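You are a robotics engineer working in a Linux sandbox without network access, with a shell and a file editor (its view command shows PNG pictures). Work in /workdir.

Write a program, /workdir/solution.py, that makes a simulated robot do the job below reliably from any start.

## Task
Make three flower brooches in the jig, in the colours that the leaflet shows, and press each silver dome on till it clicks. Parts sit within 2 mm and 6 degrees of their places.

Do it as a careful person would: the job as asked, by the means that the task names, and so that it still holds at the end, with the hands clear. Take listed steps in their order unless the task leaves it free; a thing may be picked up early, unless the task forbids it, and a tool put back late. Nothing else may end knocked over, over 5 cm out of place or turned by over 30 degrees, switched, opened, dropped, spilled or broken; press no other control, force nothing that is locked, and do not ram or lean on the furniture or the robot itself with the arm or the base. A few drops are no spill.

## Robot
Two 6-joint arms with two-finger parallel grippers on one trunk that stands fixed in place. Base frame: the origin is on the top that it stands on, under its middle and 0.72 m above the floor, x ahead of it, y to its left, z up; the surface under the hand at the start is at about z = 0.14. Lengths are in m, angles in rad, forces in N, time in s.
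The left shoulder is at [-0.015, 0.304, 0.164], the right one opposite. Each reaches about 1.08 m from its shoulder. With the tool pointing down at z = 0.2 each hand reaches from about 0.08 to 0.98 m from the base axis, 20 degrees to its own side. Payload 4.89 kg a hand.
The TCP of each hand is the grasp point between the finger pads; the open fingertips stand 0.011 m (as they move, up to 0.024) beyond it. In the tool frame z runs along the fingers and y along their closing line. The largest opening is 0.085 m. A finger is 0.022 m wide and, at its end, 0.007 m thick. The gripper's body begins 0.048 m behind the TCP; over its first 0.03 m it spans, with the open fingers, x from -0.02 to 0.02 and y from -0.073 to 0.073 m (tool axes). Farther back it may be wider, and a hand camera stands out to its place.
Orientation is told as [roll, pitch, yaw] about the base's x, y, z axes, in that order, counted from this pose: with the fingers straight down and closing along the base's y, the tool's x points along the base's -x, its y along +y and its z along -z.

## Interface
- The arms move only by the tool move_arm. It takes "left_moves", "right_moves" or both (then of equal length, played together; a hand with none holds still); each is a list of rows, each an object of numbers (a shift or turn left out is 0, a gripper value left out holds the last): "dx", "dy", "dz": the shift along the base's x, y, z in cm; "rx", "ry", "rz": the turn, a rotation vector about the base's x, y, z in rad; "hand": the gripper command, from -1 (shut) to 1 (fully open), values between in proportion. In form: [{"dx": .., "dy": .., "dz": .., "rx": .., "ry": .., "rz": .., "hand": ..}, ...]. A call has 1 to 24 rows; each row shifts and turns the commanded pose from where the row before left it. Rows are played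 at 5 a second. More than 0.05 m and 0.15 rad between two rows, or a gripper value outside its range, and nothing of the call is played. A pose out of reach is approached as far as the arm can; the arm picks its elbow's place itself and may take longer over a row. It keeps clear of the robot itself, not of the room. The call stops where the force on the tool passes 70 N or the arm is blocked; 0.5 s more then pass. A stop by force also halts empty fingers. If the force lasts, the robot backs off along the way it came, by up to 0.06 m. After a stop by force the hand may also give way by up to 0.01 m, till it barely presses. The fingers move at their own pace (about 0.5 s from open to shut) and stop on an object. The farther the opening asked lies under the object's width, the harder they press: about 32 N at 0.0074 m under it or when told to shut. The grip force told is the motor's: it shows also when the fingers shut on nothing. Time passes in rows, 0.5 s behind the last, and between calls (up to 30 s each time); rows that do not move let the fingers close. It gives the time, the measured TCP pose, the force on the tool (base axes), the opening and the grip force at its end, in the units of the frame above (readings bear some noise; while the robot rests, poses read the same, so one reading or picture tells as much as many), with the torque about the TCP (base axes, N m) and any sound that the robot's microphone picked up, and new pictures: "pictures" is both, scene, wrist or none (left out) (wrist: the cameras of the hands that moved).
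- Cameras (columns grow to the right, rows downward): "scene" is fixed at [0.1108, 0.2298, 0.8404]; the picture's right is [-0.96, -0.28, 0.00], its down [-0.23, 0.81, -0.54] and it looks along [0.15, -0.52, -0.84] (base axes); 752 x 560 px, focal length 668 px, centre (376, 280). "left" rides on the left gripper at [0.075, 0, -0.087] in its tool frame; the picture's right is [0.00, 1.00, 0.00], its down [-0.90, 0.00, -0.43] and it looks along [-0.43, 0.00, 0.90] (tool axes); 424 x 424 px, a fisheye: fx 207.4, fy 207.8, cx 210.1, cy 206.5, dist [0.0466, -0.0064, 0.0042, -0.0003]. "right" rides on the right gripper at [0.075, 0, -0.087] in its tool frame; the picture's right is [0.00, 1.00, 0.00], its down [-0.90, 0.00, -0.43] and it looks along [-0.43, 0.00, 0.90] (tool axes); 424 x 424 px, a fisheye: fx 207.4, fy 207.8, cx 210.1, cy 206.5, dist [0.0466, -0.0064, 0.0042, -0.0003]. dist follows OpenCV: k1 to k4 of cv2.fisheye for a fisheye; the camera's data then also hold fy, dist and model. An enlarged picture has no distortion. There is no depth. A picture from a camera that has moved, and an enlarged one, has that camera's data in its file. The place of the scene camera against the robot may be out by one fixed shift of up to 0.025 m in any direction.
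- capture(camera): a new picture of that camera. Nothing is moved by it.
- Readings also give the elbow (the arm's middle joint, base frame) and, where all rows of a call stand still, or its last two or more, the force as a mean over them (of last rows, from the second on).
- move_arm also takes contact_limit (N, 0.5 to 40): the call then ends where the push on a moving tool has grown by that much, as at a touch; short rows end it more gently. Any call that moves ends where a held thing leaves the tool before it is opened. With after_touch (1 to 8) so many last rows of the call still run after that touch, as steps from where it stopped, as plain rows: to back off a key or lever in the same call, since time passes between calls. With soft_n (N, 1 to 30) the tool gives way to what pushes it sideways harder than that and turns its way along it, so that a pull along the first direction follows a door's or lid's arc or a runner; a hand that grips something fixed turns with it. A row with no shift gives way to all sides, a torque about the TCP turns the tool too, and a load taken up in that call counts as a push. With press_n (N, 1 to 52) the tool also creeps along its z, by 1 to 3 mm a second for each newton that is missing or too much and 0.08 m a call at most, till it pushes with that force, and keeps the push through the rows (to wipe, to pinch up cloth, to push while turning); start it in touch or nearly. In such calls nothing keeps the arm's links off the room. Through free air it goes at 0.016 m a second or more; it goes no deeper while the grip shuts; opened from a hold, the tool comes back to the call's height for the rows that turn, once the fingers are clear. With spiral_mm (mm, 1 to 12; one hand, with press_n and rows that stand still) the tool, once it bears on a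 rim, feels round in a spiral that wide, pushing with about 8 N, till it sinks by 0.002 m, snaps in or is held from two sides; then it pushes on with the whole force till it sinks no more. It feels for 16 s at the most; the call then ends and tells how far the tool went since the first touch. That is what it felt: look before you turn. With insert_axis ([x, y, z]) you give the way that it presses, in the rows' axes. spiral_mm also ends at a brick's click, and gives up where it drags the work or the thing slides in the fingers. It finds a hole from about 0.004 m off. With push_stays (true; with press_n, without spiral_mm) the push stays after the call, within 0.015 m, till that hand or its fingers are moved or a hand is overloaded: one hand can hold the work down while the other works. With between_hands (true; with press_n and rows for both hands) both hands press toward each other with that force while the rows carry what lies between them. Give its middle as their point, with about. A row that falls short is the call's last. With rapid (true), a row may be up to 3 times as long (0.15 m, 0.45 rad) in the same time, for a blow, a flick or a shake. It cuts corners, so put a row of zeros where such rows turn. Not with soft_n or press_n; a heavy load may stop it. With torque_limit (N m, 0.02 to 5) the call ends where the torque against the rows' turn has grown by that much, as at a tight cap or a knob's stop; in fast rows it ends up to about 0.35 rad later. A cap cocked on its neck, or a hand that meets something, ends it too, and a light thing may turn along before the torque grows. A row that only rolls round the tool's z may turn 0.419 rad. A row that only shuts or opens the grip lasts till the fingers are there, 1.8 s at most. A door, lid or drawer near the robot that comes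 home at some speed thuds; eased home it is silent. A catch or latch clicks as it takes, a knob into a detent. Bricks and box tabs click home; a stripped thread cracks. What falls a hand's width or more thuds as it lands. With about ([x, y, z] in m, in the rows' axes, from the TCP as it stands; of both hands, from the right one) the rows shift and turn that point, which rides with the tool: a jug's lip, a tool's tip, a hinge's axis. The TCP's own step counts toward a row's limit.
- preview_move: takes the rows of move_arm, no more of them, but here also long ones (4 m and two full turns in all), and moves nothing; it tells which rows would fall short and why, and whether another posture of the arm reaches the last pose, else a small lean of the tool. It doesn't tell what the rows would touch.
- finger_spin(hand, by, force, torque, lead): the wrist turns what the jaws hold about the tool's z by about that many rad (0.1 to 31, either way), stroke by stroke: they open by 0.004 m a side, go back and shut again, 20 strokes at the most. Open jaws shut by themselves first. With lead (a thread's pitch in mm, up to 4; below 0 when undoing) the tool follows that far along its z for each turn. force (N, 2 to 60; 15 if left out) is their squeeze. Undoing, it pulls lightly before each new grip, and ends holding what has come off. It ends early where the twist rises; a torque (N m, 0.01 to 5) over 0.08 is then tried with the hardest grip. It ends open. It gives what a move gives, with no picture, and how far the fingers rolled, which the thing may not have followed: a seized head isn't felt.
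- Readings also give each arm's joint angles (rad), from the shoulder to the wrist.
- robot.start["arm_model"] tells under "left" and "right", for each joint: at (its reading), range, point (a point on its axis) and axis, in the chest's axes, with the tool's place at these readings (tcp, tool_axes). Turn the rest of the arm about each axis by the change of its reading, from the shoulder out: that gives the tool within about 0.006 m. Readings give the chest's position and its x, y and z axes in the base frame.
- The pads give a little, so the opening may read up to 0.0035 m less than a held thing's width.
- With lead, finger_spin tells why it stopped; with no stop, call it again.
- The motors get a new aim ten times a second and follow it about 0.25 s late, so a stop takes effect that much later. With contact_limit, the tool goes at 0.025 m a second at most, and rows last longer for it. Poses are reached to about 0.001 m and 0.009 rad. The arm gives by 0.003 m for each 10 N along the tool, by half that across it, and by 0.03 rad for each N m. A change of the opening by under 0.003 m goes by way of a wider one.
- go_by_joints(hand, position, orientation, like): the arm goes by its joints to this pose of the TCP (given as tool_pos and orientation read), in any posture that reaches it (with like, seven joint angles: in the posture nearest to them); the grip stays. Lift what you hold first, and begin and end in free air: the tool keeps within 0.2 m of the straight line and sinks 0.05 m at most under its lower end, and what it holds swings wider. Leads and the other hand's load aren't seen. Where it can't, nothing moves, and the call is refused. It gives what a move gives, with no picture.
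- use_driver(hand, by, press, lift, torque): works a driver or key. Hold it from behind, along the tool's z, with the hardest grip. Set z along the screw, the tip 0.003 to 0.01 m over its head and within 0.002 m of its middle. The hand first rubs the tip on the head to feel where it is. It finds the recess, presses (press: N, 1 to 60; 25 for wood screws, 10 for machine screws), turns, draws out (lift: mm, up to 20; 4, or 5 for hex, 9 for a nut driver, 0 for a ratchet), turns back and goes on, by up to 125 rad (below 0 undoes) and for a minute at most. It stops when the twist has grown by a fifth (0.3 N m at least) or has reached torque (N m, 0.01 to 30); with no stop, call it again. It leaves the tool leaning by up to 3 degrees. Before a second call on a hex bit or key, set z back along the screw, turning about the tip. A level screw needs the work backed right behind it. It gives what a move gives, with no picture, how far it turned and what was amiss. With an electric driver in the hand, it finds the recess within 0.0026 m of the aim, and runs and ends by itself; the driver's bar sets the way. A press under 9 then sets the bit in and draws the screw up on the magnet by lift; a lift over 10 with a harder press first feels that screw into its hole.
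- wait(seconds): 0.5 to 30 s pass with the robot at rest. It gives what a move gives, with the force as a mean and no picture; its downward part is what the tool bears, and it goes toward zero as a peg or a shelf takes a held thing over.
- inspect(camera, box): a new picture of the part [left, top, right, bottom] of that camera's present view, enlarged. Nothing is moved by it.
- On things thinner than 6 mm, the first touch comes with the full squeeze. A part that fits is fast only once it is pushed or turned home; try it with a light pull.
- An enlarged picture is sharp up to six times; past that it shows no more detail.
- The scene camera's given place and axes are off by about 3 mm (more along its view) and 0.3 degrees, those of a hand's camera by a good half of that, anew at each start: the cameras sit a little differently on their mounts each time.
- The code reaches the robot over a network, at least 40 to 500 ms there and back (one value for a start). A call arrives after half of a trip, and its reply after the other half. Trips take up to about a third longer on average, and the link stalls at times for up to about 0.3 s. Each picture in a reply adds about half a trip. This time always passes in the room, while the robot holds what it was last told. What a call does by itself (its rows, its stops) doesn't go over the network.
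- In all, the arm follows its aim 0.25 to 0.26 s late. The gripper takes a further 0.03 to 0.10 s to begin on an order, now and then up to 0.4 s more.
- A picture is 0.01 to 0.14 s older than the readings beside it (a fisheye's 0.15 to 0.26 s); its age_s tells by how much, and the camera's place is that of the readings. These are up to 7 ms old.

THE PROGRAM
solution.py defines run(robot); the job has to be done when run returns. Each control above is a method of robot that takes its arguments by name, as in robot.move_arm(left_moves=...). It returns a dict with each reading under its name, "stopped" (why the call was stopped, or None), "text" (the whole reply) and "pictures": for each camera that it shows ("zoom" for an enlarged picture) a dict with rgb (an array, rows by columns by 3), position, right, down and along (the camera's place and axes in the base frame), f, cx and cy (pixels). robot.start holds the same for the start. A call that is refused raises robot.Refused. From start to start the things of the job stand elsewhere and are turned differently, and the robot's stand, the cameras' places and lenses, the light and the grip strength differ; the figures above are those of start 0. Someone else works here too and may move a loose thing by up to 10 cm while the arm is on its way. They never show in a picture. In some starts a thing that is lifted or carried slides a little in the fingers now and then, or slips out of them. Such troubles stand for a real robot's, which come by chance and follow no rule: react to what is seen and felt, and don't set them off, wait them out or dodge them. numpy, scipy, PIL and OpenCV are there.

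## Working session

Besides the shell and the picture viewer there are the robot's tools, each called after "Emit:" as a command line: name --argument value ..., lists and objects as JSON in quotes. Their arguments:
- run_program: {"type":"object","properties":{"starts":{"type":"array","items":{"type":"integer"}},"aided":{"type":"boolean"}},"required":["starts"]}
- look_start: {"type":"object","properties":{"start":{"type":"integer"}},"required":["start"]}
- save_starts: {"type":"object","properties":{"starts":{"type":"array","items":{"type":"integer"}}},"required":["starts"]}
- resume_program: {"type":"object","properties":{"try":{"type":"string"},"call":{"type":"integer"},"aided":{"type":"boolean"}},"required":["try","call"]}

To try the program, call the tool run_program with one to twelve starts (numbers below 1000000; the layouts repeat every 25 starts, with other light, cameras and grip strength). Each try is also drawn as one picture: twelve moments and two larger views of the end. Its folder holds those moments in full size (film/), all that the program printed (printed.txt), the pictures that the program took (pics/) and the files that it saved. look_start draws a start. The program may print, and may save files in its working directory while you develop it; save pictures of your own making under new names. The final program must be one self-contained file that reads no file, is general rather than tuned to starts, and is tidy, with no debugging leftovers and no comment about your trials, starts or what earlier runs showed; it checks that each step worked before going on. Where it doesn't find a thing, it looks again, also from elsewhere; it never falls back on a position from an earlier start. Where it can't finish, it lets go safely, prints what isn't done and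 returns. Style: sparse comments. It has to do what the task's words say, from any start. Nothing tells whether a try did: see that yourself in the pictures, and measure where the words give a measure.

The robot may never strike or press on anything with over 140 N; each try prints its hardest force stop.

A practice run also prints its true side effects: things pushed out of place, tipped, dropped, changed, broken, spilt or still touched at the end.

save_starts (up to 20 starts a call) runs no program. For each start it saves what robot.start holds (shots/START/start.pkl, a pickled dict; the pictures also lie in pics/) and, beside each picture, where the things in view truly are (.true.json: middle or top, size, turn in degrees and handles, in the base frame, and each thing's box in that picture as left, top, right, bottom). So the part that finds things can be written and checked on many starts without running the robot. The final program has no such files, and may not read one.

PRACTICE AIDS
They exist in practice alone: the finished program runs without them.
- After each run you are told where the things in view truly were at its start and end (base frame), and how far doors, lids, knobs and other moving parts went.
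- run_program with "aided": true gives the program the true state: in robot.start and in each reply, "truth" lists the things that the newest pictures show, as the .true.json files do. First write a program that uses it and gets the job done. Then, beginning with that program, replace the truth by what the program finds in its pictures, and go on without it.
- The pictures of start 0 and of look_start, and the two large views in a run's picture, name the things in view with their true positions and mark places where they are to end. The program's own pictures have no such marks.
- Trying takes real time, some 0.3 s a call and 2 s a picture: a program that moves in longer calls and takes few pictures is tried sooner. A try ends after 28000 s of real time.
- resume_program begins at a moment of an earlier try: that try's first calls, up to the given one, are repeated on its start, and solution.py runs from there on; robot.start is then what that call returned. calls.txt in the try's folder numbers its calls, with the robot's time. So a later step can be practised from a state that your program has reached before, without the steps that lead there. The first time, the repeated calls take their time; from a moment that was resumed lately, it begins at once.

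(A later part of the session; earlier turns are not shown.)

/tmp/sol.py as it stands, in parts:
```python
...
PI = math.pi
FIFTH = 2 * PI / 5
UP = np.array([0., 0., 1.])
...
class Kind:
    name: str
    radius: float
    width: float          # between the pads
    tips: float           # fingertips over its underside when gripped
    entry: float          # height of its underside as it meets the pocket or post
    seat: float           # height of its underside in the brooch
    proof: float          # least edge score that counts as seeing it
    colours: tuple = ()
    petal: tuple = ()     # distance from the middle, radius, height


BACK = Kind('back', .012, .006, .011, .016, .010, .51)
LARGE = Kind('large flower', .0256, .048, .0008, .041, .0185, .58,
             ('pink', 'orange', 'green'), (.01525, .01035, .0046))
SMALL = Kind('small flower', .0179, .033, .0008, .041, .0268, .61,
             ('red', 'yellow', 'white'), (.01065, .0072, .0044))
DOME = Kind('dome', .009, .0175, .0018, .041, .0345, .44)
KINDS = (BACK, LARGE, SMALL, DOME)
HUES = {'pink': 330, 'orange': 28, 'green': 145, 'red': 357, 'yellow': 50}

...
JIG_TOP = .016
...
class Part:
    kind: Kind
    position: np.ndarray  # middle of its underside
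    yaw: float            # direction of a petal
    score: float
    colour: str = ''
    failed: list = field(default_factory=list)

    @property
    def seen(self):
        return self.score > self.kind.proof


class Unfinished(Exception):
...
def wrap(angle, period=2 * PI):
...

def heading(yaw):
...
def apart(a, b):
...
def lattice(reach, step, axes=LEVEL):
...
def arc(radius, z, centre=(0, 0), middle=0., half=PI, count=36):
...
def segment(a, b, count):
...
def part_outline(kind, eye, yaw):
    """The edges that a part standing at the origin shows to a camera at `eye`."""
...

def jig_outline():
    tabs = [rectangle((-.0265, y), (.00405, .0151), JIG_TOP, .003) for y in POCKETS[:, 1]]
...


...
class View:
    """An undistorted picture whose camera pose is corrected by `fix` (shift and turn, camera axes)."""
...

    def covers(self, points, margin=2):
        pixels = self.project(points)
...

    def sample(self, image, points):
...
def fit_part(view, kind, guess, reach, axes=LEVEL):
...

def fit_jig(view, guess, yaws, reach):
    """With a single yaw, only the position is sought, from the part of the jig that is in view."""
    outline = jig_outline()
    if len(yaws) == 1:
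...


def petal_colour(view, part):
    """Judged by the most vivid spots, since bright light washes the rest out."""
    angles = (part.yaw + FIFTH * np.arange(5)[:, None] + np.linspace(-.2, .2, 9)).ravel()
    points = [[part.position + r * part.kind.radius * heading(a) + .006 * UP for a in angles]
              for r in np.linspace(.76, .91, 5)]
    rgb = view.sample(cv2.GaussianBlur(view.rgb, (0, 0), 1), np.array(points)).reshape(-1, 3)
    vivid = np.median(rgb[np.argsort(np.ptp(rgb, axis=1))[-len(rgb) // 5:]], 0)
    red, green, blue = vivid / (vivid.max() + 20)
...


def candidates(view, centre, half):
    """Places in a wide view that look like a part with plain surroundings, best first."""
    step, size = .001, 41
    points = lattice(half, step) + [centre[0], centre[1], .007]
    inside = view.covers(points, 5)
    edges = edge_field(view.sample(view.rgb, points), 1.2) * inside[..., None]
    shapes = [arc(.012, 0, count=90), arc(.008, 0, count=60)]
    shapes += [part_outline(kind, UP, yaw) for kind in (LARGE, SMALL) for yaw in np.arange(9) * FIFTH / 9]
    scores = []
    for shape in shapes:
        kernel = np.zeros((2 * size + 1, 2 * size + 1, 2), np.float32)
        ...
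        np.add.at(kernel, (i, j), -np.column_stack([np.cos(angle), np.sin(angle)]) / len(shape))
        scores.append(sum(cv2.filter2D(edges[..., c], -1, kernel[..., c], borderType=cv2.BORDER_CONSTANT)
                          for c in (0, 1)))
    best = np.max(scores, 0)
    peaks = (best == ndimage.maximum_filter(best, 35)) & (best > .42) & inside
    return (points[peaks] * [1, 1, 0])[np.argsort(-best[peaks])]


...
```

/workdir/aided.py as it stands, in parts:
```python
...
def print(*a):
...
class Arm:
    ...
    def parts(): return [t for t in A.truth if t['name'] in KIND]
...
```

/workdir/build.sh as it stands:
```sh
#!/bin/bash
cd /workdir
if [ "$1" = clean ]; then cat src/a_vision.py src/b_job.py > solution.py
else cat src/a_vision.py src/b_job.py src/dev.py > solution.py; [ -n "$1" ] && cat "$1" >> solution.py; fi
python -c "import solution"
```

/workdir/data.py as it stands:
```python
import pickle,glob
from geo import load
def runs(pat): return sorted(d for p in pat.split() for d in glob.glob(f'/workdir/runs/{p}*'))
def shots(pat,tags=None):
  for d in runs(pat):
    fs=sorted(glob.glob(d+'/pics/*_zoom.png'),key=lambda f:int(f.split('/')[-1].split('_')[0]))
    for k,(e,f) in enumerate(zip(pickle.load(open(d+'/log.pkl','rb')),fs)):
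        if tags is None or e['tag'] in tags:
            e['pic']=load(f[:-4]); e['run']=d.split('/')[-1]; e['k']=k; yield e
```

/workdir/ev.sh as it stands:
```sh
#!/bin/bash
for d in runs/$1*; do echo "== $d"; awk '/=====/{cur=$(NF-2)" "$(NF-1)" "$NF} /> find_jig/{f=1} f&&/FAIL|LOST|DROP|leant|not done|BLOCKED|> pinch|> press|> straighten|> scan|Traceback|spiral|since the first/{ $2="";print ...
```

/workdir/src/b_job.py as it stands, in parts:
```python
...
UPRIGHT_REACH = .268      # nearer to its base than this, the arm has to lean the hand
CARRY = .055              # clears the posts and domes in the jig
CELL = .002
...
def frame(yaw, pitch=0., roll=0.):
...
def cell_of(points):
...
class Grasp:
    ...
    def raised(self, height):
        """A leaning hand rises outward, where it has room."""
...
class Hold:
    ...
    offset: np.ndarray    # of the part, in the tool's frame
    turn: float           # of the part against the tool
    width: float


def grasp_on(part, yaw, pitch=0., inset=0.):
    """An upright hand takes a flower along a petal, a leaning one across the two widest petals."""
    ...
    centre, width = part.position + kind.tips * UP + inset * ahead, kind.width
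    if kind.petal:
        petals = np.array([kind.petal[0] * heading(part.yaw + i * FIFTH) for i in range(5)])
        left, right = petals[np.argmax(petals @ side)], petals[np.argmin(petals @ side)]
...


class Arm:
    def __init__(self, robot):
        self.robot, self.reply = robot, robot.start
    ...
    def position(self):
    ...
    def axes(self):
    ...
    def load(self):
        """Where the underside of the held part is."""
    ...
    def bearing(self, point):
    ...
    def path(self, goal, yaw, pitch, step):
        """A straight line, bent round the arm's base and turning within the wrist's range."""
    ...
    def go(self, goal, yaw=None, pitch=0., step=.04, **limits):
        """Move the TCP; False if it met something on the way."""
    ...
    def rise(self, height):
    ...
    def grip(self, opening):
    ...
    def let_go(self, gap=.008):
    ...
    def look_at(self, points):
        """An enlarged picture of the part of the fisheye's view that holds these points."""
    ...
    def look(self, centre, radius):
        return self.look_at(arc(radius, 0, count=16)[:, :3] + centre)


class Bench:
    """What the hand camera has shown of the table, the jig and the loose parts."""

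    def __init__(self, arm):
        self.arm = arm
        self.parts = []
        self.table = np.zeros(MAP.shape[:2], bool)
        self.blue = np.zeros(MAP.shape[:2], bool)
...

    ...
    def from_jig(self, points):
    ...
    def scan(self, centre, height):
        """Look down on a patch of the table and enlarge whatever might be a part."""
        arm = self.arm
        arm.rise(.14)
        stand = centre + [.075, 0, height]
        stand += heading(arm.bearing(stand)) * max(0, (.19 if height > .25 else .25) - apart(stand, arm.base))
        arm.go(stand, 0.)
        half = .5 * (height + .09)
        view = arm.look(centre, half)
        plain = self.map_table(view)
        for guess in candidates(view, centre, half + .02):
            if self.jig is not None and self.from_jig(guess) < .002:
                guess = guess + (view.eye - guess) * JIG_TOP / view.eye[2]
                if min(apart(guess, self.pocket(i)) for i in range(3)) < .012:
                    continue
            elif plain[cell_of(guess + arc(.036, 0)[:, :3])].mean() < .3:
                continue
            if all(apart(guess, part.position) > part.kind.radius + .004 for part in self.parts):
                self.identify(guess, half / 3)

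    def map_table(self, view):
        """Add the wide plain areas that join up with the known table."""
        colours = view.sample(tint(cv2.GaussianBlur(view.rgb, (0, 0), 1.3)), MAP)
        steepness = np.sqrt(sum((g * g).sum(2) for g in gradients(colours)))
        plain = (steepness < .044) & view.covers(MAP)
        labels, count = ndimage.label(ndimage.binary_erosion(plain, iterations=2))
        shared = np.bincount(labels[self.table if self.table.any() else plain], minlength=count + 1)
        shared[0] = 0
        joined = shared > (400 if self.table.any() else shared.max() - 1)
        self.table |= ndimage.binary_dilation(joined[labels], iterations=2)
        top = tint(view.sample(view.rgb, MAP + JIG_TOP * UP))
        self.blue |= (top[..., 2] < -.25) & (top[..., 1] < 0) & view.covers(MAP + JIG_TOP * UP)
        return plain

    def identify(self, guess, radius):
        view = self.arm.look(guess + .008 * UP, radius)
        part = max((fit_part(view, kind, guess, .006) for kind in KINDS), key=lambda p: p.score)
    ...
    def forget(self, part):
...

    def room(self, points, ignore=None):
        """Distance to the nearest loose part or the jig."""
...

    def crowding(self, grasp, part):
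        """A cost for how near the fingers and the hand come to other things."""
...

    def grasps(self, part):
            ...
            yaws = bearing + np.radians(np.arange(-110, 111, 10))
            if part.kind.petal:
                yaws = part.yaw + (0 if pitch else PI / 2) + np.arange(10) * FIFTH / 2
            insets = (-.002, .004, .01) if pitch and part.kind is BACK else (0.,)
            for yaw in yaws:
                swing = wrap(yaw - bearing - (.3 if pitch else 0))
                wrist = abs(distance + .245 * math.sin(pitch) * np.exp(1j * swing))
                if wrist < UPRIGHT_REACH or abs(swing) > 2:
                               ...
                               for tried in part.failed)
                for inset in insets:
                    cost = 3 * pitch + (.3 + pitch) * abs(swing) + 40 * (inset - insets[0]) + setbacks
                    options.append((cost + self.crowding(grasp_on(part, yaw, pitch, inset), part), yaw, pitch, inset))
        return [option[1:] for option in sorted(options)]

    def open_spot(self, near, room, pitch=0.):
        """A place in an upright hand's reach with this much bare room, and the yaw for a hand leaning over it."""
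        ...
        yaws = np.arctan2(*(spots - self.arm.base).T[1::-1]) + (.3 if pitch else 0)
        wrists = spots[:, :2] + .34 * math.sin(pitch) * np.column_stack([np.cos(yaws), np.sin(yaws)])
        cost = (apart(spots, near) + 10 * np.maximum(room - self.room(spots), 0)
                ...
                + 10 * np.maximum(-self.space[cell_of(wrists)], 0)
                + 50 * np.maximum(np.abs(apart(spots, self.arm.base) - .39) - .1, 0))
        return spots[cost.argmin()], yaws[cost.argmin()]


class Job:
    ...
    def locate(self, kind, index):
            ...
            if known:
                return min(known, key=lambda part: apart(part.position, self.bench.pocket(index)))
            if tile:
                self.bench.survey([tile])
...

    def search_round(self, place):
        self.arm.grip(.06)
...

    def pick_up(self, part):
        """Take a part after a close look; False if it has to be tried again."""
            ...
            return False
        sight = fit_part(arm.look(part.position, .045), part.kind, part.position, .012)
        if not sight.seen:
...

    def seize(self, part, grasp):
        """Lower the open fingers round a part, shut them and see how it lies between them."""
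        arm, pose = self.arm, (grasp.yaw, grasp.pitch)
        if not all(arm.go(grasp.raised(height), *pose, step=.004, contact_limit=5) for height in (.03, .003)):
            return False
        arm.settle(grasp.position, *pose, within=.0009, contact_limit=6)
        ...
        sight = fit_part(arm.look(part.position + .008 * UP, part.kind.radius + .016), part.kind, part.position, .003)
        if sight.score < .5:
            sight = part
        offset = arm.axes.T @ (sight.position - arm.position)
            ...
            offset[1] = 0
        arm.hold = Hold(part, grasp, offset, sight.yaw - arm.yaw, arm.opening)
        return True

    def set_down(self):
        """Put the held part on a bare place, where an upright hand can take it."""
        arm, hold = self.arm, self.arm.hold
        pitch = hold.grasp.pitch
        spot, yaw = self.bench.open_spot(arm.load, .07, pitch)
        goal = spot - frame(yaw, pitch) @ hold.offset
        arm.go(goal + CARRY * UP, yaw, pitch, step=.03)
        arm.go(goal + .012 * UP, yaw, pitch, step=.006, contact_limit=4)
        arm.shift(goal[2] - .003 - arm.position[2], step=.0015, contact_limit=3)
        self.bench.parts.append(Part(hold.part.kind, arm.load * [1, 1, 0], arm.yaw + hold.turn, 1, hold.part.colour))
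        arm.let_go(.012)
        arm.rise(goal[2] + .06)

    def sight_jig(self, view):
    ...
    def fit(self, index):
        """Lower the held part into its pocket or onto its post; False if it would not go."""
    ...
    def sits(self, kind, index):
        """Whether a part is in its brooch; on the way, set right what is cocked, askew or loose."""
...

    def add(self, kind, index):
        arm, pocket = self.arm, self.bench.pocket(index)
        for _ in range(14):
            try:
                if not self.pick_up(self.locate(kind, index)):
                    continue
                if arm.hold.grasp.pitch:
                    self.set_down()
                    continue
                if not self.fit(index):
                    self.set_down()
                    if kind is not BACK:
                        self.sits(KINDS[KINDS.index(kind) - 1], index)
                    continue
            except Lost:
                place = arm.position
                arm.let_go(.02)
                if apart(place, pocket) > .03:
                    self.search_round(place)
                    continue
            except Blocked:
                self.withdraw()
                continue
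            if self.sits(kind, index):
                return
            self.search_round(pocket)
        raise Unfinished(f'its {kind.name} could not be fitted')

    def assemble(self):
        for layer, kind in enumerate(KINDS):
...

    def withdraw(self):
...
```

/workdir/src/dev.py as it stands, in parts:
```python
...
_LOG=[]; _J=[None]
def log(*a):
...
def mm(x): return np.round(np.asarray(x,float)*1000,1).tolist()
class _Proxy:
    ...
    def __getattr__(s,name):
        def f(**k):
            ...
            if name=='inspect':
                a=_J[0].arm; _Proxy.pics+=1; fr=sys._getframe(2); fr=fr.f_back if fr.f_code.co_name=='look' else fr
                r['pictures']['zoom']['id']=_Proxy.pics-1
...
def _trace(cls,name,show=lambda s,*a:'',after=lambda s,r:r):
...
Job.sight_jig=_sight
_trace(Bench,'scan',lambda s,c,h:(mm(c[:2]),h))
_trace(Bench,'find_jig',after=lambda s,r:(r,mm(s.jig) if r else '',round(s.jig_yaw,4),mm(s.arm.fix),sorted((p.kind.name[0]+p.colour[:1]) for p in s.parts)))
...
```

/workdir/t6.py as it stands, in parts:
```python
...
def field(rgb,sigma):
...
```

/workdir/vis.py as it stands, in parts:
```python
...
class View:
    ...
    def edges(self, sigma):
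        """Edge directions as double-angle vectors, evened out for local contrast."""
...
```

View /workdir/v/a.png

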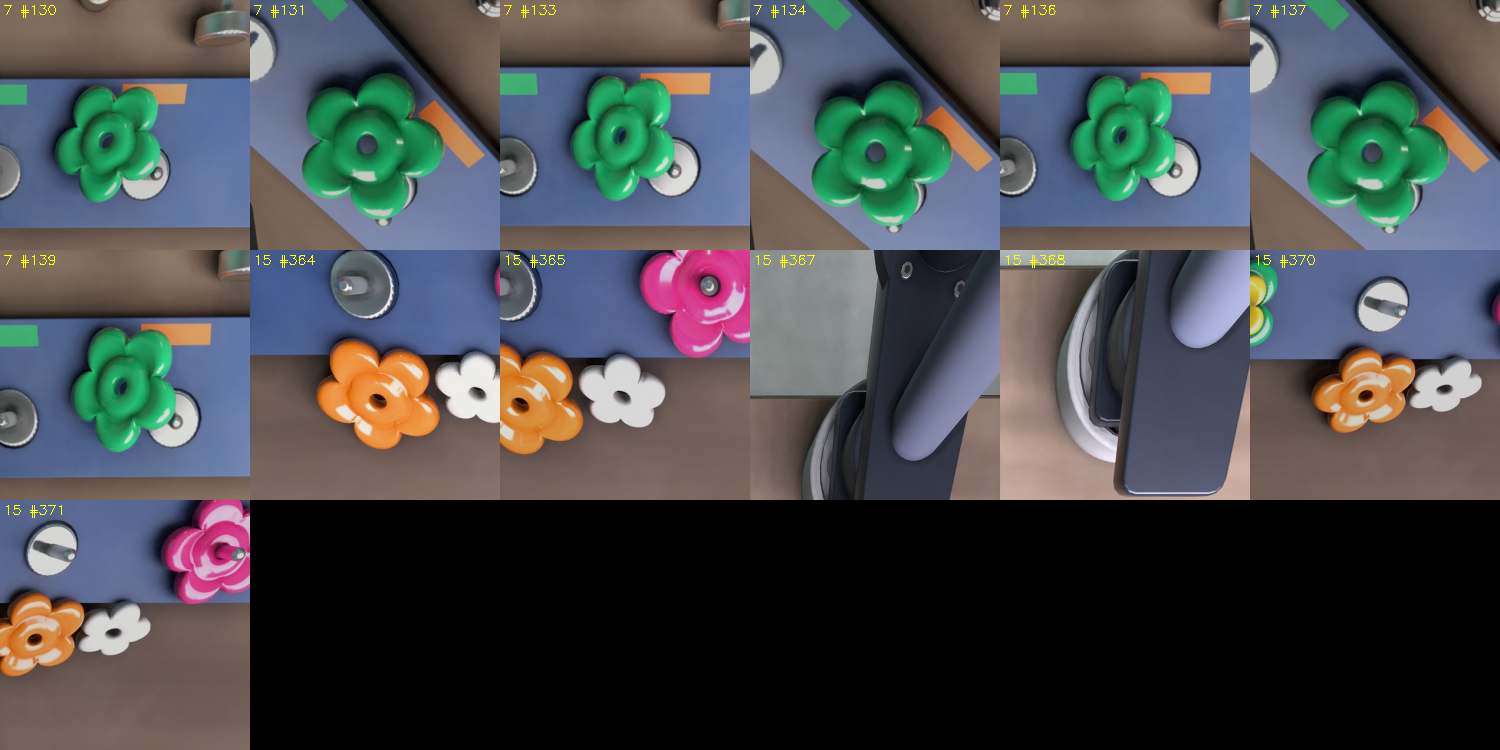

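```bash
cd /workdir && cp src/a_vision.py /tmp/a_v1.py && cp src/b_job.py /tmp/b_v1.py && mkdir -p old && cp src/a_vision.py old/a_v1.py && cp src/b_job.py old/b_v1.py && python - <<'E'
def sub(s,a,b):
    assert s.count(a)==1,(s.count(a),a)
    return s.replace(a,b)
p='src/a_vision.py'; s=open(p).read()
s=sub(s,'''    petal: tuple = ()     # distance from the middle, radius, height
''','''    petal: tuple = ()     # distance from the middle, radius, height
    drums: tuple = ()     # radius, bottom and top of each round section
''')
s=sub(s,"BACK = Kind('back', .012, .006, .011, .016, .010, .51)","BACK = Kind('back', .012, .006, .011, .016, .010, .51, drums=((.012, .0005, .0086), (.003, .0086, .0305)))")
s=sub(s,"DOME = Kind('dome', .009, .0175, .0018, .041, .0345, .44)","DOME = Kind('dome', .009, .0175, .0018, .041, .0345, .44, drums=((.0087, .0005, .0095), (.0045, .0105, .0125)))")
s=sub(s,"HUES = {","WAIST = .0045             # height of a part's widest place\nHUES = {")
s=sub(s,'''    failed: list = field(default_factory=list)

    @property
    def seen(self):
        return self.score > self.kind.proof
''','''    axis: np.ndarray = field(default_factory=UP.copy)
    failed: list = field(default_factory=list)

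    @property
    def seen(self):
        return self.score > self.kind.proof

    @property
    def tipped(self):
        return self.axis[2] < .98

    @property
    def mislaid(self):
        return self.tipped or self.position[2] > .005
''')
s=sub(s,'''def jig_outline():''','''def side_outline(kind, eye):
    """The edges of a back or dome that is seen from the side or from below."""
    near, slant = math.atan2(eye[1], eye[0]), math.hypot(*eye[:2]) / np.linalg.norm(eye)
    pieces = []
    for radius, *ends in kind.drums:
        front, rear = ends[::-1] if eye[2] > 0 else ends
        side, count = radius * heading(near + PI / 2), round(radius / .0008)
        pieces += [arc(radius, front, count=2 * count), arc(radius, rear, middle=near, half=1.5, count=count)]
        pieces += [segment(s * side + front * UP, s * side + rear * UP, 1 + int(slant * abs(front - rear) / .001))
                   for s in (-1, 1)]
    return np.vstack(pieces)


def fallen_outline(kind, eye, waist, attitude):
    """The edges of a part that is turned any way about its waist."""
    eye = attitude.inv().apply(eye - waist) + WAIST * UP
    from_above = kind.petal or eye[2] > .6 * np.linalg.norm(eye)
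    outline = part_outline(kind, eye, 0.) if from_above else side_outline(kind, eye)
    return np.hstack([attitude.apply(outline[:, :3] - WAIST * UP) + waist, attitude.apply(outline[:, 3:])])


def attitudes(kind):
    tilts = (.1, .4, .7) if kind.petal else (.05, .6, 1.2, 1.6, 2., 3.)
    spins = np.arange(6) * FIFTH / 6 if kind.petal else [0.]
    return [Rotation.from_euler('zyz', [spin - toward, tilt, toward])
            for tilt in tilts for toward in np.arange(16) * PI / 8 for spin in spins]


def jig_outline():''')
s=sub(s,'''def fit_jig(view''','''def fit_fallen(views, kind, ray):
    """The pose of a part that lies anyhow, somewhere along a row of points, from views on two sides."""
    def support(waist, attitude, shifts, blur):
        return np.mean([view.support(fallen_outline(kind, view.eye, waist, attitude), shifts, blur)
                        for view in views], 0)

    def cost(x, blur):
        return -support(x[:3] / 1000, Rotation.from_rotvec(x[3:] / 20) * attitude, np.zeros((1, 3)), blur)[0]

    middle, choices = ray.mean(0), attitudes(kind)
    shifts = (ray[:, None, None] - middle + lattice(.0045, .0015)).reshape(-1, 3)
    scores = np.array([support(middle, choice, shifts, .001) for choice in choices])
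    fits = []
    for i in np.argsort(-scores.max(1))[:6]:
        attitude, x = choices[i], np.append(1000 * (middle + shifts[scores[i].argmax()]), np.zeros(3))
        for blur in (.0008, .0003):
            x = minimize(cost, x, (blur,), 'BFGS', options=dict(eps=.05, gtol=1e-3, maxiter=25)).x
        first, _, axis = (Rotation.from_rotvec(x[3:] / 20) * attitude).as_matrix().T
        fits.append(Part(kind, x[:3] / 1000 - WAIST * axis, math.atan2(first[1], first[0]), -cost(x, blur), axis=axis))
    part = max(fits, key=lambda fit: fit.score)
    if kind.petal:
        part.colour = petal_colour(views[0], part)
    return part


def fit_jig(view''')
s=sub(s,'''    points = [[part.position + r * part.kind.radius * heading(a) + .006 * UP for a in angles]
              for r in np.linspace(.76, .91, 5)]
    rgb = view.sample(cv2.GaussianBlur(view.rgb, (0, 0), 1), np.array(points)).reshape(-1, 3)
''','''    spokes = np.cross(part.axis, [heading(a - PI / 2) for a in angles])
    points = part.position + .006 * part.axis + np.multiply.outer(part.kind.radius * np.linspace(.76, .91, 5), spokes)
    rgb = view.sample(cv2.GaussianBlur(view.rgb, (0, 0), 1), points).reshape(-1, 3)
''')
s=sub(s,'''def candidates(view, centre, half):
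    """Places in a wide view that look like a part with plain surroundings, best first."""
    step, size = .001, 41
    points = lattice(half, step) + [centre[0], centre[1], .007]
''','''def upright_shapes():
    return [arc(.012, 0, count=90), arc(.008, 0, count=60)] + [
        part_outline(kind, UP, yaw) for kind in (LARGE, SMALL) for yaw in np.arange(9) * FIFTH / 9]


def candidates(view, centre, half, shapes, least):
    """Places at the height of `centre` where a wide view shows one of the shapes, best first."""
    step, size = .001, 41
    points = lattice(half, step) + centre
''')
s=sub(s,'''    shapes = [arc(.012, 0, count=90), arc(.008, 0, count=60)]
    shapes += [part_outline(kind, UP, yaw) for kind in (LARGE, SMALL) for yaw in np.arange(9) * FIFTH / 9]
    scores = []
''','''    best = 0
''')
s=sub(s,'''        scores.append(sum(cv2.filter2D(edges[..., c], -1, kernel[..., c], borderType=cv2.BORDER_CONSTANT)
                          for c in (0, 1)))
    best = np.max(scores, 0)
    peaks = (best == ndimage.maximum_filter(best, 35)) & (best > .42) & inside
    return (points[peaks] * [1, 1, 0])[np.argsort(-best[peaks])]
''','''        best = np.maximum(best, sum(cv2.filter2D(edges[..., c], -1, kernel[..., c], borderType=cv2.BORDER_CONSTANT)
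                                    for c in (0, 1)))
    peaks = (best == ndimage.maximum_filter(best, 35)) & (best > least) & inside
    return points[peaks][np.argsort(-best[peaks])]
''')
s=sub(s,'''    def covers(self''','''    def at_height(self, point, z):
        """What lies on the same line of sight as `point`, at another height."""
        return self.eye + (point - self.eye) * (z - self.eye[2]) / (point[2] - self.eye[2])

    def covers(self''')
open(p,'w').write(s)

p='src/b_job.py'; s=open(p).read()
s=sub(s,'''    turn: float           # of the part against the tool
''','''    axis: np.ndarray      # likewise
    turn: float           # of the part against the tool
''')
s=sub(s,'''    if kind.petal:
        petals = np.array''','''    if part.tipped:
        centre, width = part.position + WAIST * part.axis, width if kind.petal else 2 * kind.radius
        centre[2] = max(centre[2] - .007, .001)
    elif kind.petal:
        petals = np.array''')
s=sub(s,'''class Arm:
''','''def righting(axis):
    """The hand's pitch that best stands up a part with this axis in the tool's frame, and the tilt then left."""
    pitch = float(np.clip(math.atan2(axis[0], -axis[2]), -.6, .95))
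    return pitch, math.acos(min(1., (frame(0, pitch) @ axis)[2]))


class Arm:
''')
s=sub(s,'''        return self.look_at(arc(radius, 0, count=16)[:, :3] + centre)
''','''        return self.look_at(arc(radius, 0, count=16)[:, :3] + centre)

    def look_down(self, centre, radius, height, aside=0.):
        """Bring the camera over a place, as nearly as the arm can, and look at it."""
        stand = np.array([centre[0] + .075, centre[1] + aside, height])
        stand += heading(self.bearing(stand)) * max(0, (.19 if height > .25 else .26) - apart(stand, self.base))
        self.rise(min(height, .14))
        self.go(stand, 0.)
        return self.look(centre, radius)
''')
s=sub(s,'''        self.parts = []
''','''        self.parts, self.fitted = [], []
''')
old=s[s.index("        arm = self.arm\n        arm.rise(.14)\n"):s.index("    def map_table")]
s=sub(s,old,'''        half = .5 * (height + .09)
        view = self.arm.look_down(centre, half, height)
        plain = self.map_table(view)
        for guess in candidates(view, centre + .007 * UP, half + .02, upright_shapes(), .42) * [1, 1, 0]:
            on_table = plain[cell_of(guess + arc(.036, 0)[:, :3])].mean() > .3
            if on_table and (self.room(guess) > .004 if self.jig is not None else self.gap(guess) > .004):
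                self.identify(guess, half / 3)

    def find_fallen(self, lost, place):
        """Look for a part that may lie anyhow and on anything near `place`."""
        arm, kind, centre = self.arm, lost.kind, np.array([place[0], place[1], JIG_TOP])
        self.forget(lost)
        arm.grip(.07)
        wide = arm.look_down(centre, .15, .2)
        known = self.parts + [part for part in self.fitted if part.kind is kind]
        shapes = [fallen_outline(kind, UP, np.zeros(3), attitude) for attitude in attitudes(kind)]
        guesses = [guess for guess in candidates(wide, centre, .16, shapes, .3)
                   if all(apart(guess, wide.at_height(part.position + WAIST * UP, JIG_TOP)) > .008 for part in known)]
        for guess in guesses[:8]:
            views = [arm.look_down(guess, .05, .1, aside) for aside in (-.045, .045)]
            part = fit_fallen(views, kind, np.array([wide.at_height(guess, z) for z in np.arange(.004, .046, .003)]))
            new = all(apart(part.position, other.position) > .006 for other in known)
            if new and part.score > .85 * kind.proof and part.colour == lost.colour:
                part.position[2] *= part.mislaid
                part.failed = lost.failed
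                self.parts.append(part)
                return

''')
old=s[s.index("    def room(self"):s.index("    def crowding")]
s=sub(s,old,'''    def gap(self, points, ignore=None):
        """Distance to the nearest part."""
        others = [part for part in self.parts + self.fitted if part is not ignore]
        return np.min([apart(points, part.position) - part.kind.radius for part in others] + [np.ones(np.shape(points)[:-1])], 0)

    def room(self, points, ignore=None):
        """Distance to the nearest part or, for points lower than its top, the jig."""
        return np.minimum(self.gap(points, ignore), self.from_jig(points) + (points[..., 2] > .75 * JIG_TOP))

''')
s=sub(s,'''            if part.kind.petal:
                yaws = part.yaw''','''            if part.kind.petal and not part.tipped:
                yaws = part.yaw''')
s=sub(s,"if pitch and part.kind is BACK else (0.,)","if pitch and part.kind is BACK and not part.tipped else (0.,)")
s=sub(s,'''                for inset in insets:
                    cost = 3 * pitch + (.3 + pitch) * abs(swing) + 40 * (inset - insets[0]) + setbacks
''','''                axis = frame(yaw, pitch).T @ part.axis
                unhandy = 12 * axis[1] ** 2 + 5 * max(0, righting(axis)[1] - .6)
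                for inset in insets:
                    cost = 3 * pitch + (.3 + pitch) * abs(swing) + 40 * (inset - insets[0]) + setbacks + unhandy
''')
s=sub(s,'''                + 50 * np.maximum(np.abs(apart(spots, self.arm.base) - .39) - .1, 0))''','''                + 50 * np.maximum(UPRIGHT_REACH + .02 - apart([spots[:, :2], wrists], self.arm.base).min(0), 0))''')
s=sub(s,'''                return min(known, key=lambda part: apart(part.position, self.bench.pocket(index)))
''','''                return min(known, key=lambda part: apart(part.position, self.bench.pocket(index)) - part.mislaid)
''')
old=s[s.index("    def search_round"):s.index("    def pick_up")]
s=sub(s,old,'')
old=s[s.index("        sight = fit_part(arm.look(part.position, .045)"):s.index("    def seize")]
s=sub(s,old,'''        if not part.mislaid:
            sight = fit_part(arm.look(part.position, .045), part.kind, part.position, .012)
            if not sight.seen:
                bench.forget(part)
                arm.rise(.16)
                bench.scan(part.position, .2)
                return False
            turn = wrap(sight.yaw - part.yaw, FIFTH) if part.kind.petal else 0.
            changed = apart(sight.position, part.position) > .007 or abs(turn) > .1 or sight.colour != part.colour
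            part.position, part.yaw, part.colour = sight.position, sight.yaw, sight.colour
            if changed:
                arm.rise(.16 if hemmed_in else .09)
                return False
            grasp = grasp_on(part, way[0] + turn, *way[1:])
        if not self.seize(part, grasp):
            part.failed.append(grasp)
            arm.rise(.16 if hemmed_in or part.mislaid else .09)
            if part.mislaid:
                bench.find_fallen(part, part.position)
            return False
        bench.forget(part)
        arm.go(grasp.raised(CARRY - part.position[2] + .025 * part.tipped), grasp.yaw, grasp.pitch, step=.02)
        if hemmed_in and not grasp.pitch:
            arm.go(bench.open_spot(part.position, 0)[0] + arm.position[2] * UP, grasp.yaw, step=.03)
        return True

''')
s=sub(s,'''        if not all(arm.go(grasp.raised(height), *pose, step=.004, contact_limit=5) for height in (.03, .003)):
''','''        heights = (.03, .008 if part.tipped else .003)
        if not all(arm.go(grasp.raised(height), *pose, step=.004, contact_limit=5) for height in heights):
''')
s=sub(s,"        if sight.score < .5:\n","        if sight.score < .5 or part.tipped:\n")
s=sub(s,"        arm.hold = Hold(part, grasp, offset, sight.yaw - arm.yaw, arm.opening)","        arm.hold = Hold(part, grasp, offset, arm.axes.T @ part.axis, sight.yaw - arm.yaw, arm.opening)")
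s=sub(s,'''        """Put the held part on a bare place, where an upright hand can take it."""
        arm, hold = self.arm, self.arm.hold
        pitch = hold.grasp.pitch
''','''        """Stand the held part on a bare place, where an upright hand can take it."""
        arm, hold = self.arm, self.arm.hold
        pitch = righting(hold.axis)[0] if hold.part.tipped else hold.grasp.pitch
''')
s=sub(s,'''        arm.go(goal + CARRY * UP, yaw, pitch, step=.03)
''','''        arm.go(goal + max(CARRY, arm.load[2]) * UP, yaw, pitch, step=.03)
''')
s=sub(s,'''        self.bench.parts.append(Part(hold.part.kind, arm.load * [1, 1, 0], arm.yaw + hold.turn, 1, hold.part.colour))
        arm.let_go(.012)
        arm.rise(goal[2] + .06)
''','''        part = Part(hold.part.kind, arm.load * [1, 1, 0], arm.yaw + hold.turn, 1, hold.part.colour)
        self.bench.parts.append(part)
        arm.let_go(.012)
        arm.rise(goal[2] + .06)
        if hold.part.tipped:
            self.bench.find_fallen(part, spot)
''')
old=s[s.index("    def add(self"):s.index("    def assemble")]
s=sub(s,old,'''    def add(self, kind, index):
        arm, bench, pocket = self.arm, self.bench, self.bench.pocket(index)
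        for _ in range(20):
            part = self.locate(kind, index)
            try:
                if not self.pick_up(part):
                    continue
                if arm.hold.grasp.pitch or part.mislaid:
                    self.set_down()
                    continue
                if not self.fit(index):
                    self.set_down()
                    if kind is not BACK:
                        self.sits(KINDS[KINDS.index(kind) - 1], index)
                    continue
            except Lost:
                arm.let_go(.02)
            except Blocked:
                self.withdraw()
                continue
            place = arm.position
            if apart(place, pocket) < .03 and self.sits(kind, index):
                bench.fitted.append(Part(kind, pocket + kind.seat * UP, 0., 1.))
                return
            bench.find_fallen(part, place)
        raise Unfinished(f'its {kind.name} could not be fitted')

''')
open(p,'w').write(s)

p='src/dev.py'; s=open(p).read()
s=sub(s,"fr=fr.f_back if fr.f_code.co_name=='look' else fr","fr=fr.f_back if fr.f_code.co_name=='look' else fr; fr=fr.f_back if fr.f_code.co_name=='look_down' else fr")
s=sub(s,"_trace(Bench,'scan'",'''_ff=fit_fallen
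def fit_fallen(views,kind,ray):
    p=_ff(views,kind,ray); i=views[0].picture['id']
    _LOG[i]['fallen']=(kind.name,ray,p.position.copy(),p.axis.copy(),p.yaw,p.score)
    log('  fallen #%d'%i,kind.name,p.colour,'s%.2f'%p.score,mm(p.position),'tilt %.0f toward %.0f'%(math.degrees(math.acos(min(1,p.axis[2]))),math.degrees(math.atan2(p.axis[1],p.axis[0])))); return p
_trace(Bench,'find_fallen',lambda s,p,c:(p.kind.name,p.colour,mm(c[:2])),lambda s,r:len(s.parts))
_trace(Bench,'scan\'''')
open(p,'w').write(s)
E
sed -i 's/|> scan|/|> scan|> find_fallen|/' ev.sh
cat src/a_vision.py src/b_job.py > /tmp/sol.py; cat > t19.py <<'E'
import sys,time; sys.path.insert(0,'/tmp'); from sol import *
from data import shots
for a in (0,.4,-.5):
    print(righting(frame(.3,a).T@UP),end=' ')
print(righting(frame(0,0).T@np.array([-1.,0,0])),righting(frame(0,.9).T@np.array([1.,0,0])))
for run,k0,kind,c,truth in (('017_start7',71,BACK,(.334,-.205),(.264,-.176)),('017_start21',62,BACK,(.334,-.255),(.337,-.253)),('017_start2',55,BACK,(.334,-.43),(.426,-.377)),('017_start15',82,LARGE,(.334,-.255),(.378,-.256)),('017_start15',361,SMALL,(.334,-.18),(.374,-.216)),('017_start2',135,LARGE,(.334,-.43),(.337,-.43)),('017_start2',215,SMALL,(.334,-.355),(.345,-.391)),('017_start7',127,LARGE,(.334,-.28),(.323,-.234)),('017_start7',172,LARGE,(.334,-.205),(.301,-.19))):
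    e=next(e for e in shots(run+'/',('scan',)) if e['k']>k0); v=View(e['pic'],e['fix']); t=time.time()
    shapes=[fallen_outline(kind,UP,np.zeros(3),a) for a in attitudes(kind)]
    C=candidates(v,np.array([*c,JIG_TOP]),.16,shapes,.3); d=apart(C,truth)
    print(run,k0,kind.name,len(C),'rank',d.argmin(),'d',round(d.min()*1000),round(time.time()-t,1))
E
sed -i 's|runs/{p}\*|runs/{p}*'"'"'.replace("/*","")+'"'"'|' data.py; grep -n "def runs" data.py; python t19.py
```

```text
3:def runs(pat): return sorted(d for p in pat.split() for d in glob.glob(f'/workdir/runs/{p}*'.replace("/*","")+''))
(0.0, 1.4901161193847656e-08) (0.39999999999999997, 1.4901161193847656e-08) (-0.5, 2.580956827951785e-08) (0.95, 0.6207963267948968) (-0.6, 0.07079632679489956)
017_start7 71 back 12 rank 8 d 9 0.9
017_start21 62 back 13 rank 4 d 2 1.0
017_start2 55 back 11 rank 6 d 22 1.0
017_start15 82 large flower 4 rank 0 d 8 2.6
017_start15 361 small flower 7 rank 0 d 2 2.8
017_start2 135 large flower 6 rank 0 d 2 2.6
017_start2 215 small flower 9 rank 0 d 1 2.5
017_start7 127 large flower 5 rank 0 d 12 3.1
017_start7 172 large flower 5 rank 1 d 2 2.6
```

```bash
cd /workdir && python - <<'E'
def sub(s,a,b):
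    assert s.count(a)==1,(s.count(a),a)
    return s.replace(a,b)
p='src/b_job.py'; s=open(p).read()
old=s[s.index("        wrists = spots[:, :2]"):s.index("        return spots[cost.argmin()]")]
s=sub(s,old,'''        lean = math.sin(pitch) * np.column_stack([np.cos(yaws), np.sin(yaws), 0 * yaws])
        reach = apart([spots, spots + HAND_LENGTH * lean], self.arm.base).min(0)
        cost = (apart(spots, near) + 10 * np.maximum(room - self.room(spots), 0)
                + 4 * np.maximum(.12 - self.space[cell_of(spots)], 0)
                + 10 * np.maximum(-self.space[cell_of(spots + 1.4 * HAND_LENGTH * lean)], 0)
                + 50 * np.maximum(UPRIGHT_REACH + .022 - reach, 0))
''')
s=sub(s,"distance + .245 * math.sin","distance + HAND_LENGTH * math.sin")
s=sub(s,"CARRY = .055 ","HAND_LENGTH = .245        # from the TCP to the wrist\nCARRY = .055 ")
s=sub(s,"guesses[:8]","guesses[:10]")
s=sub(s,'''            on_table = plain[cell_of(guess + arc(.036, 0)[:, :3])].mean() > .3
            if on_table and (self.room(guess) > .004 if self.jig is not None else self.gap(guess) > .004):
''','''            if plain[cell_of(guess + arc(.036, 0)[:, :3])].mean() > .3 and self.room(guess) > .004:
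''')
old=s[s.index("    def gap(self"):s.index("    def crowding")]
s=sub(s,old,'''    def room(self, points, ignore=None):
        """Distance to the nearest part or, for points lower than its top, the jig."""
        room = np.ones(points.shape[:-1])
        if self.jig is not None:
            room = np.where(points[..., 2] < .75 * JIG_TOP, self.from_jig(points), room)
        for part in self.parts + self.fitted:
            if part is not ignore:
                room = np.minimum(room, apart(points, part.position) - part.kind.radius)
        return room

''')
open(p,'w').write(s)
E
(echo 'SEED=1; MODES=[0,1,2,2,3,3,4,5]; DROP=("back","large flower","small flower","dome")'; cat src/drop.py) > /tmp/x.py; ./build.sh /tmp/x.py
```

```text
(no output)
```

Emit:
run_program --starts '[2,15,21,7]'

```text
start 2: the program ran to its end; ended at 2496 s after 1479 calls; force stops 1, the hardest at 70 N; side effects: none; picture: runs/018_start2/film.png
truly, at the start (base frame, m): brooch back middle [0.312, -0.144, 0.016], turned -31.0 degrees; large flower button middle [0.416, -0.221, 0.004], turned 19.0 degrees; small flower button middle [0.17, -0.387, 0.004], turned 4.0 degrees; brooch back middle [0.166, -0.136, 0.016], turned 177.0 degrees; large flower button middle [0.445, -0.107, 0.004], turned -178.0 degrees; small flower button middle [0.327, -0.555, 0.004], turned -176.0 degrees; brooch back middle [0.141, -0.184, 0.016], turned -36.0 degrees; large flower button middle [0.139, -0.311, 0.004], turned 70.0 degrees; small flower button middle [0.209, -0.577, 0.004], turned -176.0 degrees; centre dome middle [0.423, -0.353, 0.006], turned -156.0 degrees; centre dome middle [0.476, -0.19, 0.006], turned -73.0 degrees; centre dome middle [0.217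, -0.49, 0.006], turned -13.0 degrees; press spindle middle [0.425, 0.095, 0.044], turned 180.0 degrees; thumb nut middle [0.41, 0.0, 0.008], turned 180.0 degrees; thumb nut middle [0.335, 0.0, 0.008], turned 180.0 degrees; spindle block middle [0.425, 0.095, 0.02], turned -90.0 degrees
truly, at the end (base frame, m): brooch back middle [0.334, -0.419, 0.026], turned -78.0 degrees; large flower button middle [0.416, -0.22, 0.004], turned 17.0 degrees; small flower button middle [0.17, -0.387, 0.004], turned 4.0 degrees; brooch back middle [0.2, -0.297, 0.012], turned -112.0 degrees; large flower button middle [0.331, -0.345, 0.023], turned 134.0 degrees; small flower button middle [0.314, -0.359, 0.031], turned -75.0 degrees; brooch back middle [0.332, -0.345, 0.026], turned -99.0 degrees; large flower button middle [0.334, -0.42, 0.023], turned -96.0 degrees; small flower button middle [0.273, -0.409, 0.004], turned 18.0 degrees; centre dome middle [0.439, -0.588, 0.006], turned -102.0 degrees; centre dome middle [0.476, -0.19, 0.006], turned -73.0 degrees; centre dome middle [0.33, -0.539, 0.006], turned -16.0 degrees; brooch jig middle [0.326, -0.345, 0.008], turned -88.0 degrees; press bridge middle [0.42, 0.425, 0.01], turned -90.0 degrees; ram plate middle [0.335, 0.425, 0.006], turned -90.0 degrees; die spring middle [0.25, 0.45, 0.026], turned -90.0 degrees
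Brooch 3 is not done: its back could not be fitted.
Brooch 1 is not done: its dome could not be fitted.
Brooch 2 is not done: its dome could not be fitted.
calls 1479 pics 316 cpu 357 layers [3, 3, 0]

start 15: the program ran to its end; ended at 1421 s after 1031 calls; force stops 0; side effects: none; picture: runs/018_start15/film.png
truly, at the start (base frame, m): brooch back middle [0.191, -0.27, 0.016], turned 140.0 degrees; large flower button middle [0.445, -0.054, 0.004], turned -49.0 degrees; small flower button middle [0.438, -0.473, 0.004], turned 83.0 degrees; brooch back middle [0.41, -0.316, 0.016], turned 83.0 degrees; large flower button middle [0.46, -0.247, 0.004], turned 43.0 degrees; small flower button middle [0.381, -0.513, 0.004], turned -78.0 degrees; brooch back middle [0.186, -0.174, 0.016], turned 94.0 degrees; large flower button middle [0.262, -0.095, 0.004], turned -108.0 degrees; small flower button middle [0.292, -0.442, 0.004], turned -126.0 degrees; centre dome middle [0.261, -0.213, 0.006], turned -148.0 degrees; centre dome middle [0.324, 0.028, 0.006], turned -34.0 degrees; centre dome middle [0.434, -0.369, 0.006], turned 8.0 degrees; brooch leaflet middle [0.616, -0.257, 0.133], turned -91.0 degrees; thumb nut middle [0.41, 0.1, 0.008], turned 180.0 degrees; brooch jig middle [0.327, -0.255, 0.008], turned -90.0 degrees; press spindle middle [0.425, 0.195, 0.044], turned 180.0 degrees
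truly, at the end (base frame, m): brooch back middle [0.334, -0.181, 0.026], turned 52.0 degrees; large flower button middle [0.334, -0.182, 0.023], turned -88.0 degrees; small flower button middle [0.335, -0.181, 0.031], turned -18.0 degrees; brooch back middle [0.334, -0.33, 0.026], turned 60.0 degrees; large flower button middle [0.335, -0.255, 0.023], turned 54.0 degrees; small flower button middle [0.334, -0.255, 0.031], turned 125.0 degrees; brooch back middle [0.334, -0.256, 0.026], turned 48.0 degrees; large flower button middle [0.333, -0.33, 0.023], turned -166.0 degrees; small flower button middle [0.334, -0.331, 0.031], turned -90.0 degrees; centre dome middle [0.277, -0.045, 0.009], turned -14.0 degrees; centre dome middle [0.334, -0.256, 0.041], turned -94.0 degrees; centre dome middle [0.334, -0.33, 0.041], turned 11.0 degrees; brooch jig middle [0.327, -0.255, 0.008], turned -90.0 degrees; brooch leaflet middle [0.616, -0.257, 0.133], turned -91.0 degrees; press bridge middle [0.42, 0.525, 0.01], turned -90.0 degrees; ram plate middle [0.335, 0.525, 0.006], turned -90.0 degrees
Brooch 3 is not done: no dome was found.
calls 1031 pics 272 cpu 195 layers [4, 4, 3]

start 21: the program ran to its end; ended at 1573 s after 973 calls; force stops 0; side effects: none; picture: runs/018_start21/film.png
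truly, at the start (base frame, m): brooch back middle [0.4, -0.287, 0.016], turned -148.0 degrees; large flower button middle [0.372, -0.095, 0.004], turned -147.0 degrees; small flower button middle [0.236, -0.389, 0.004], turned -107.0 degrees; brooch back middle [0.456, -0.382, 0.016], turned -51.0 degrees; large flower button middle [0.442, -0.191, 0.004], turned -130.0 degrees; small flower button middle [0.134, -0.21, 0.004], turned 103.0 degrees; brooch back middle [0.245, -0.328, 0.016], turned 111.0 degrees; large flower button middle [0.247, -0.069, 0.004], turned 75.0 degrees; small flower button middle [0.33, -0.45, 0.004], turned 23.0 degrees; centre dome middle [0.468, -0.267, 0.006], turned 18.0 degrees; centre dome middle [0.097, -0.314, 0.006], turned 44.0 degrees; centre dome middle [0.343, -0.513, 0.006], turned -95.0 degrees; top chest drawer middle [0.473, -0.87, 0.014], slid to 0.0 (shut 0.0, open 0.313); thumb nut middle [0.41, 0.1, 0.008], turned 180.0 degrees; thumb nut middle [0.335, 0.1, 0.008], turned 180.0 degrees; press spindle middle [0.425, 0.195, 0.044], turned 180.0 degrees
truly, at the end (base frame, m): brooch back middle [0.419, -0.268, 0.008], turned 25.0 degrees; large flower button middle [0.372, -0.095, 0.004], turned -147.0 degrees; small flower button middle [0.236, -0.389, 0.004], turned -107.0 degrees; brooch back middle [0.456, -0.382, 0.016], turned -51.0 degrees; large flower button middle [0.442, -0.191, 0.004], turned -130.0 degrees; small flower button middle [0.134, -0.21, 0.004], turned 103.0 degrees; brooch back middle [0.245, -0.328, 0.016], turned 111.0 degrees; large flower button middle [0.247, -0.069, 0.004], turned 75.0 degrees; small flower button middle [0.33, -0.45, 0.004], turned 23.0 degrees; centre dome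 middle [0.468, -0.267, 0.006], turned 18.0 degrees; centre dome middle [0.097, -0.314, 0.006], turned 44.0 degrees; centre dome middle [0.343, -0.513, 0.006], turned -95.0 degrees; brooch jig middle [0.327, -0.255, 0.008], turned -90.0 degrees; brooch leaflet middle [0.617, -0.276, 0.133], turned -92.0 degrees; thumb nut middle [0.41, 0.1, 0.008], turned 180.0 degrees; press bridge middle [0.42, 0.525, 0.01], turned -90.0 degrees
truly, parts that move: top chest drawer slides from 0 (shut) to 313 (open) mm: 0 at the start, 0 to 0 on the way, 0 at the end
Brooch 1 is not done: its back could not be fitted.
Brooch 2 is not done: its back could not be fitted.
Brooch 3 is not done: its back could not be fitted.
calls 973 pics 237 cpu 322 layers [0, 0, 0]

start 7: the program ran to its end; ended at 1406 s after 915 calls; force stops 0; side effects: none; picture: runs/018_start7/film.png
truly, at the start (base frame, m): brooch back middle [0.465, -0.331, 0.016], turned 87.0 degrees; large flower button middle [0.259, -0.014, 0.004], turned -139.0 degrees; small flower button middle [0.235, -0.397, 0.004], turned 38.0 degrees; brooch back middle [0.196, -0.286, 0.016], turned -4.0 degrees; large flower button middle [0.064, -0.121, 0.004], turned -60.0 degrees; small flower button middle [0.462, -0.233, 0.004], turned -93.0 degrees; brooch back middle [0.471, -0.387, 0.016], turned -58.0 degrees; large flower button middle [0.269, 0.073, 0.004], turned 49.0 degrees; small flower button middle [0.195, -0.209, 0.004], turned 11.0 degrees; centre dome middle [0.257, -0.233, 0.006], turned -41.0 degrees; centre dome middle [0.42, -0.162, 0.006], turned 155.0 degrees; centre dome middle [0.332, -0.055, 0.006], turned 63.0 degrees; hand vacuum middle [0.63, -0.819, 0.216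], turned -86.0 degrees; top chest drawer middle [0.473, -0.82, 0.014], slid to 0.0 (shut 0.0, open 0.313); brooch leaflet middle [0.616, -0.141, 0.133], turned -92.0 degrees; thumb nut middle [0.41, 0.15, 0.008], turned -180.0 degrees
truly, at the end (base frame, m): brooch back middle [0.433, -0.351, 0.008], turned 49.0 degrees; large flower button middle [0.259, -0.014, 0.004], turned -139.0 degrees; small flower button middle [0.235, -0.397, 0.004], turned 38.0 degrees; brooch back middle [0.202, -0.119, 0.016], turned 13.0 degrees; large flower button middle [0.064, -0.121, 0.004], turned -60.0 degrees; small flower button middle [0.462, -0.233, 0.004], turned -93.0 degrees; brooch back middle [0.471, -0.387, 0.016], turned -58.0 degrees; large flower button middle [0.269, 0.073, 0.004], turned 49.0 degrees; small flower button middle [0.195, -0.209, 0.004], turned 11.0 degrees; centre dome middle [0.257, -0.233, 0.006], turned -41.0 degrees; centre dome middle [0.42, -0.162, 0.006], turned 155.0 degrees; centre dome middle [0.332, -0.055, 0.006], turned 63.0 degrees; brooch jig middle [0.327, -0.205, 0.008], turned -90.0 degrees; brooch leaflet middle [0.622, -0.141, 0.133], turned -91.0 degrees; press base middle [0.335, 0.375, 0.068], turned -90.0 degrees; press leaflet middle [0.619, 0.395, 0.133], turned -90.0 degrees
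truly, parts that move: top chest drawer slides from 0 (shut) to 313 (open) mm: 0 at the start, 0 to 0 on the way, 0 at the end
Brooch 1 is not done: its back could not be fitted.
Brooch 2 is not done: its back could not be fitted.
Brooch 3 is not done: its back could not be fitted.
calls 915 pics 241 cpu 332 layers [0, 0, 0]
```

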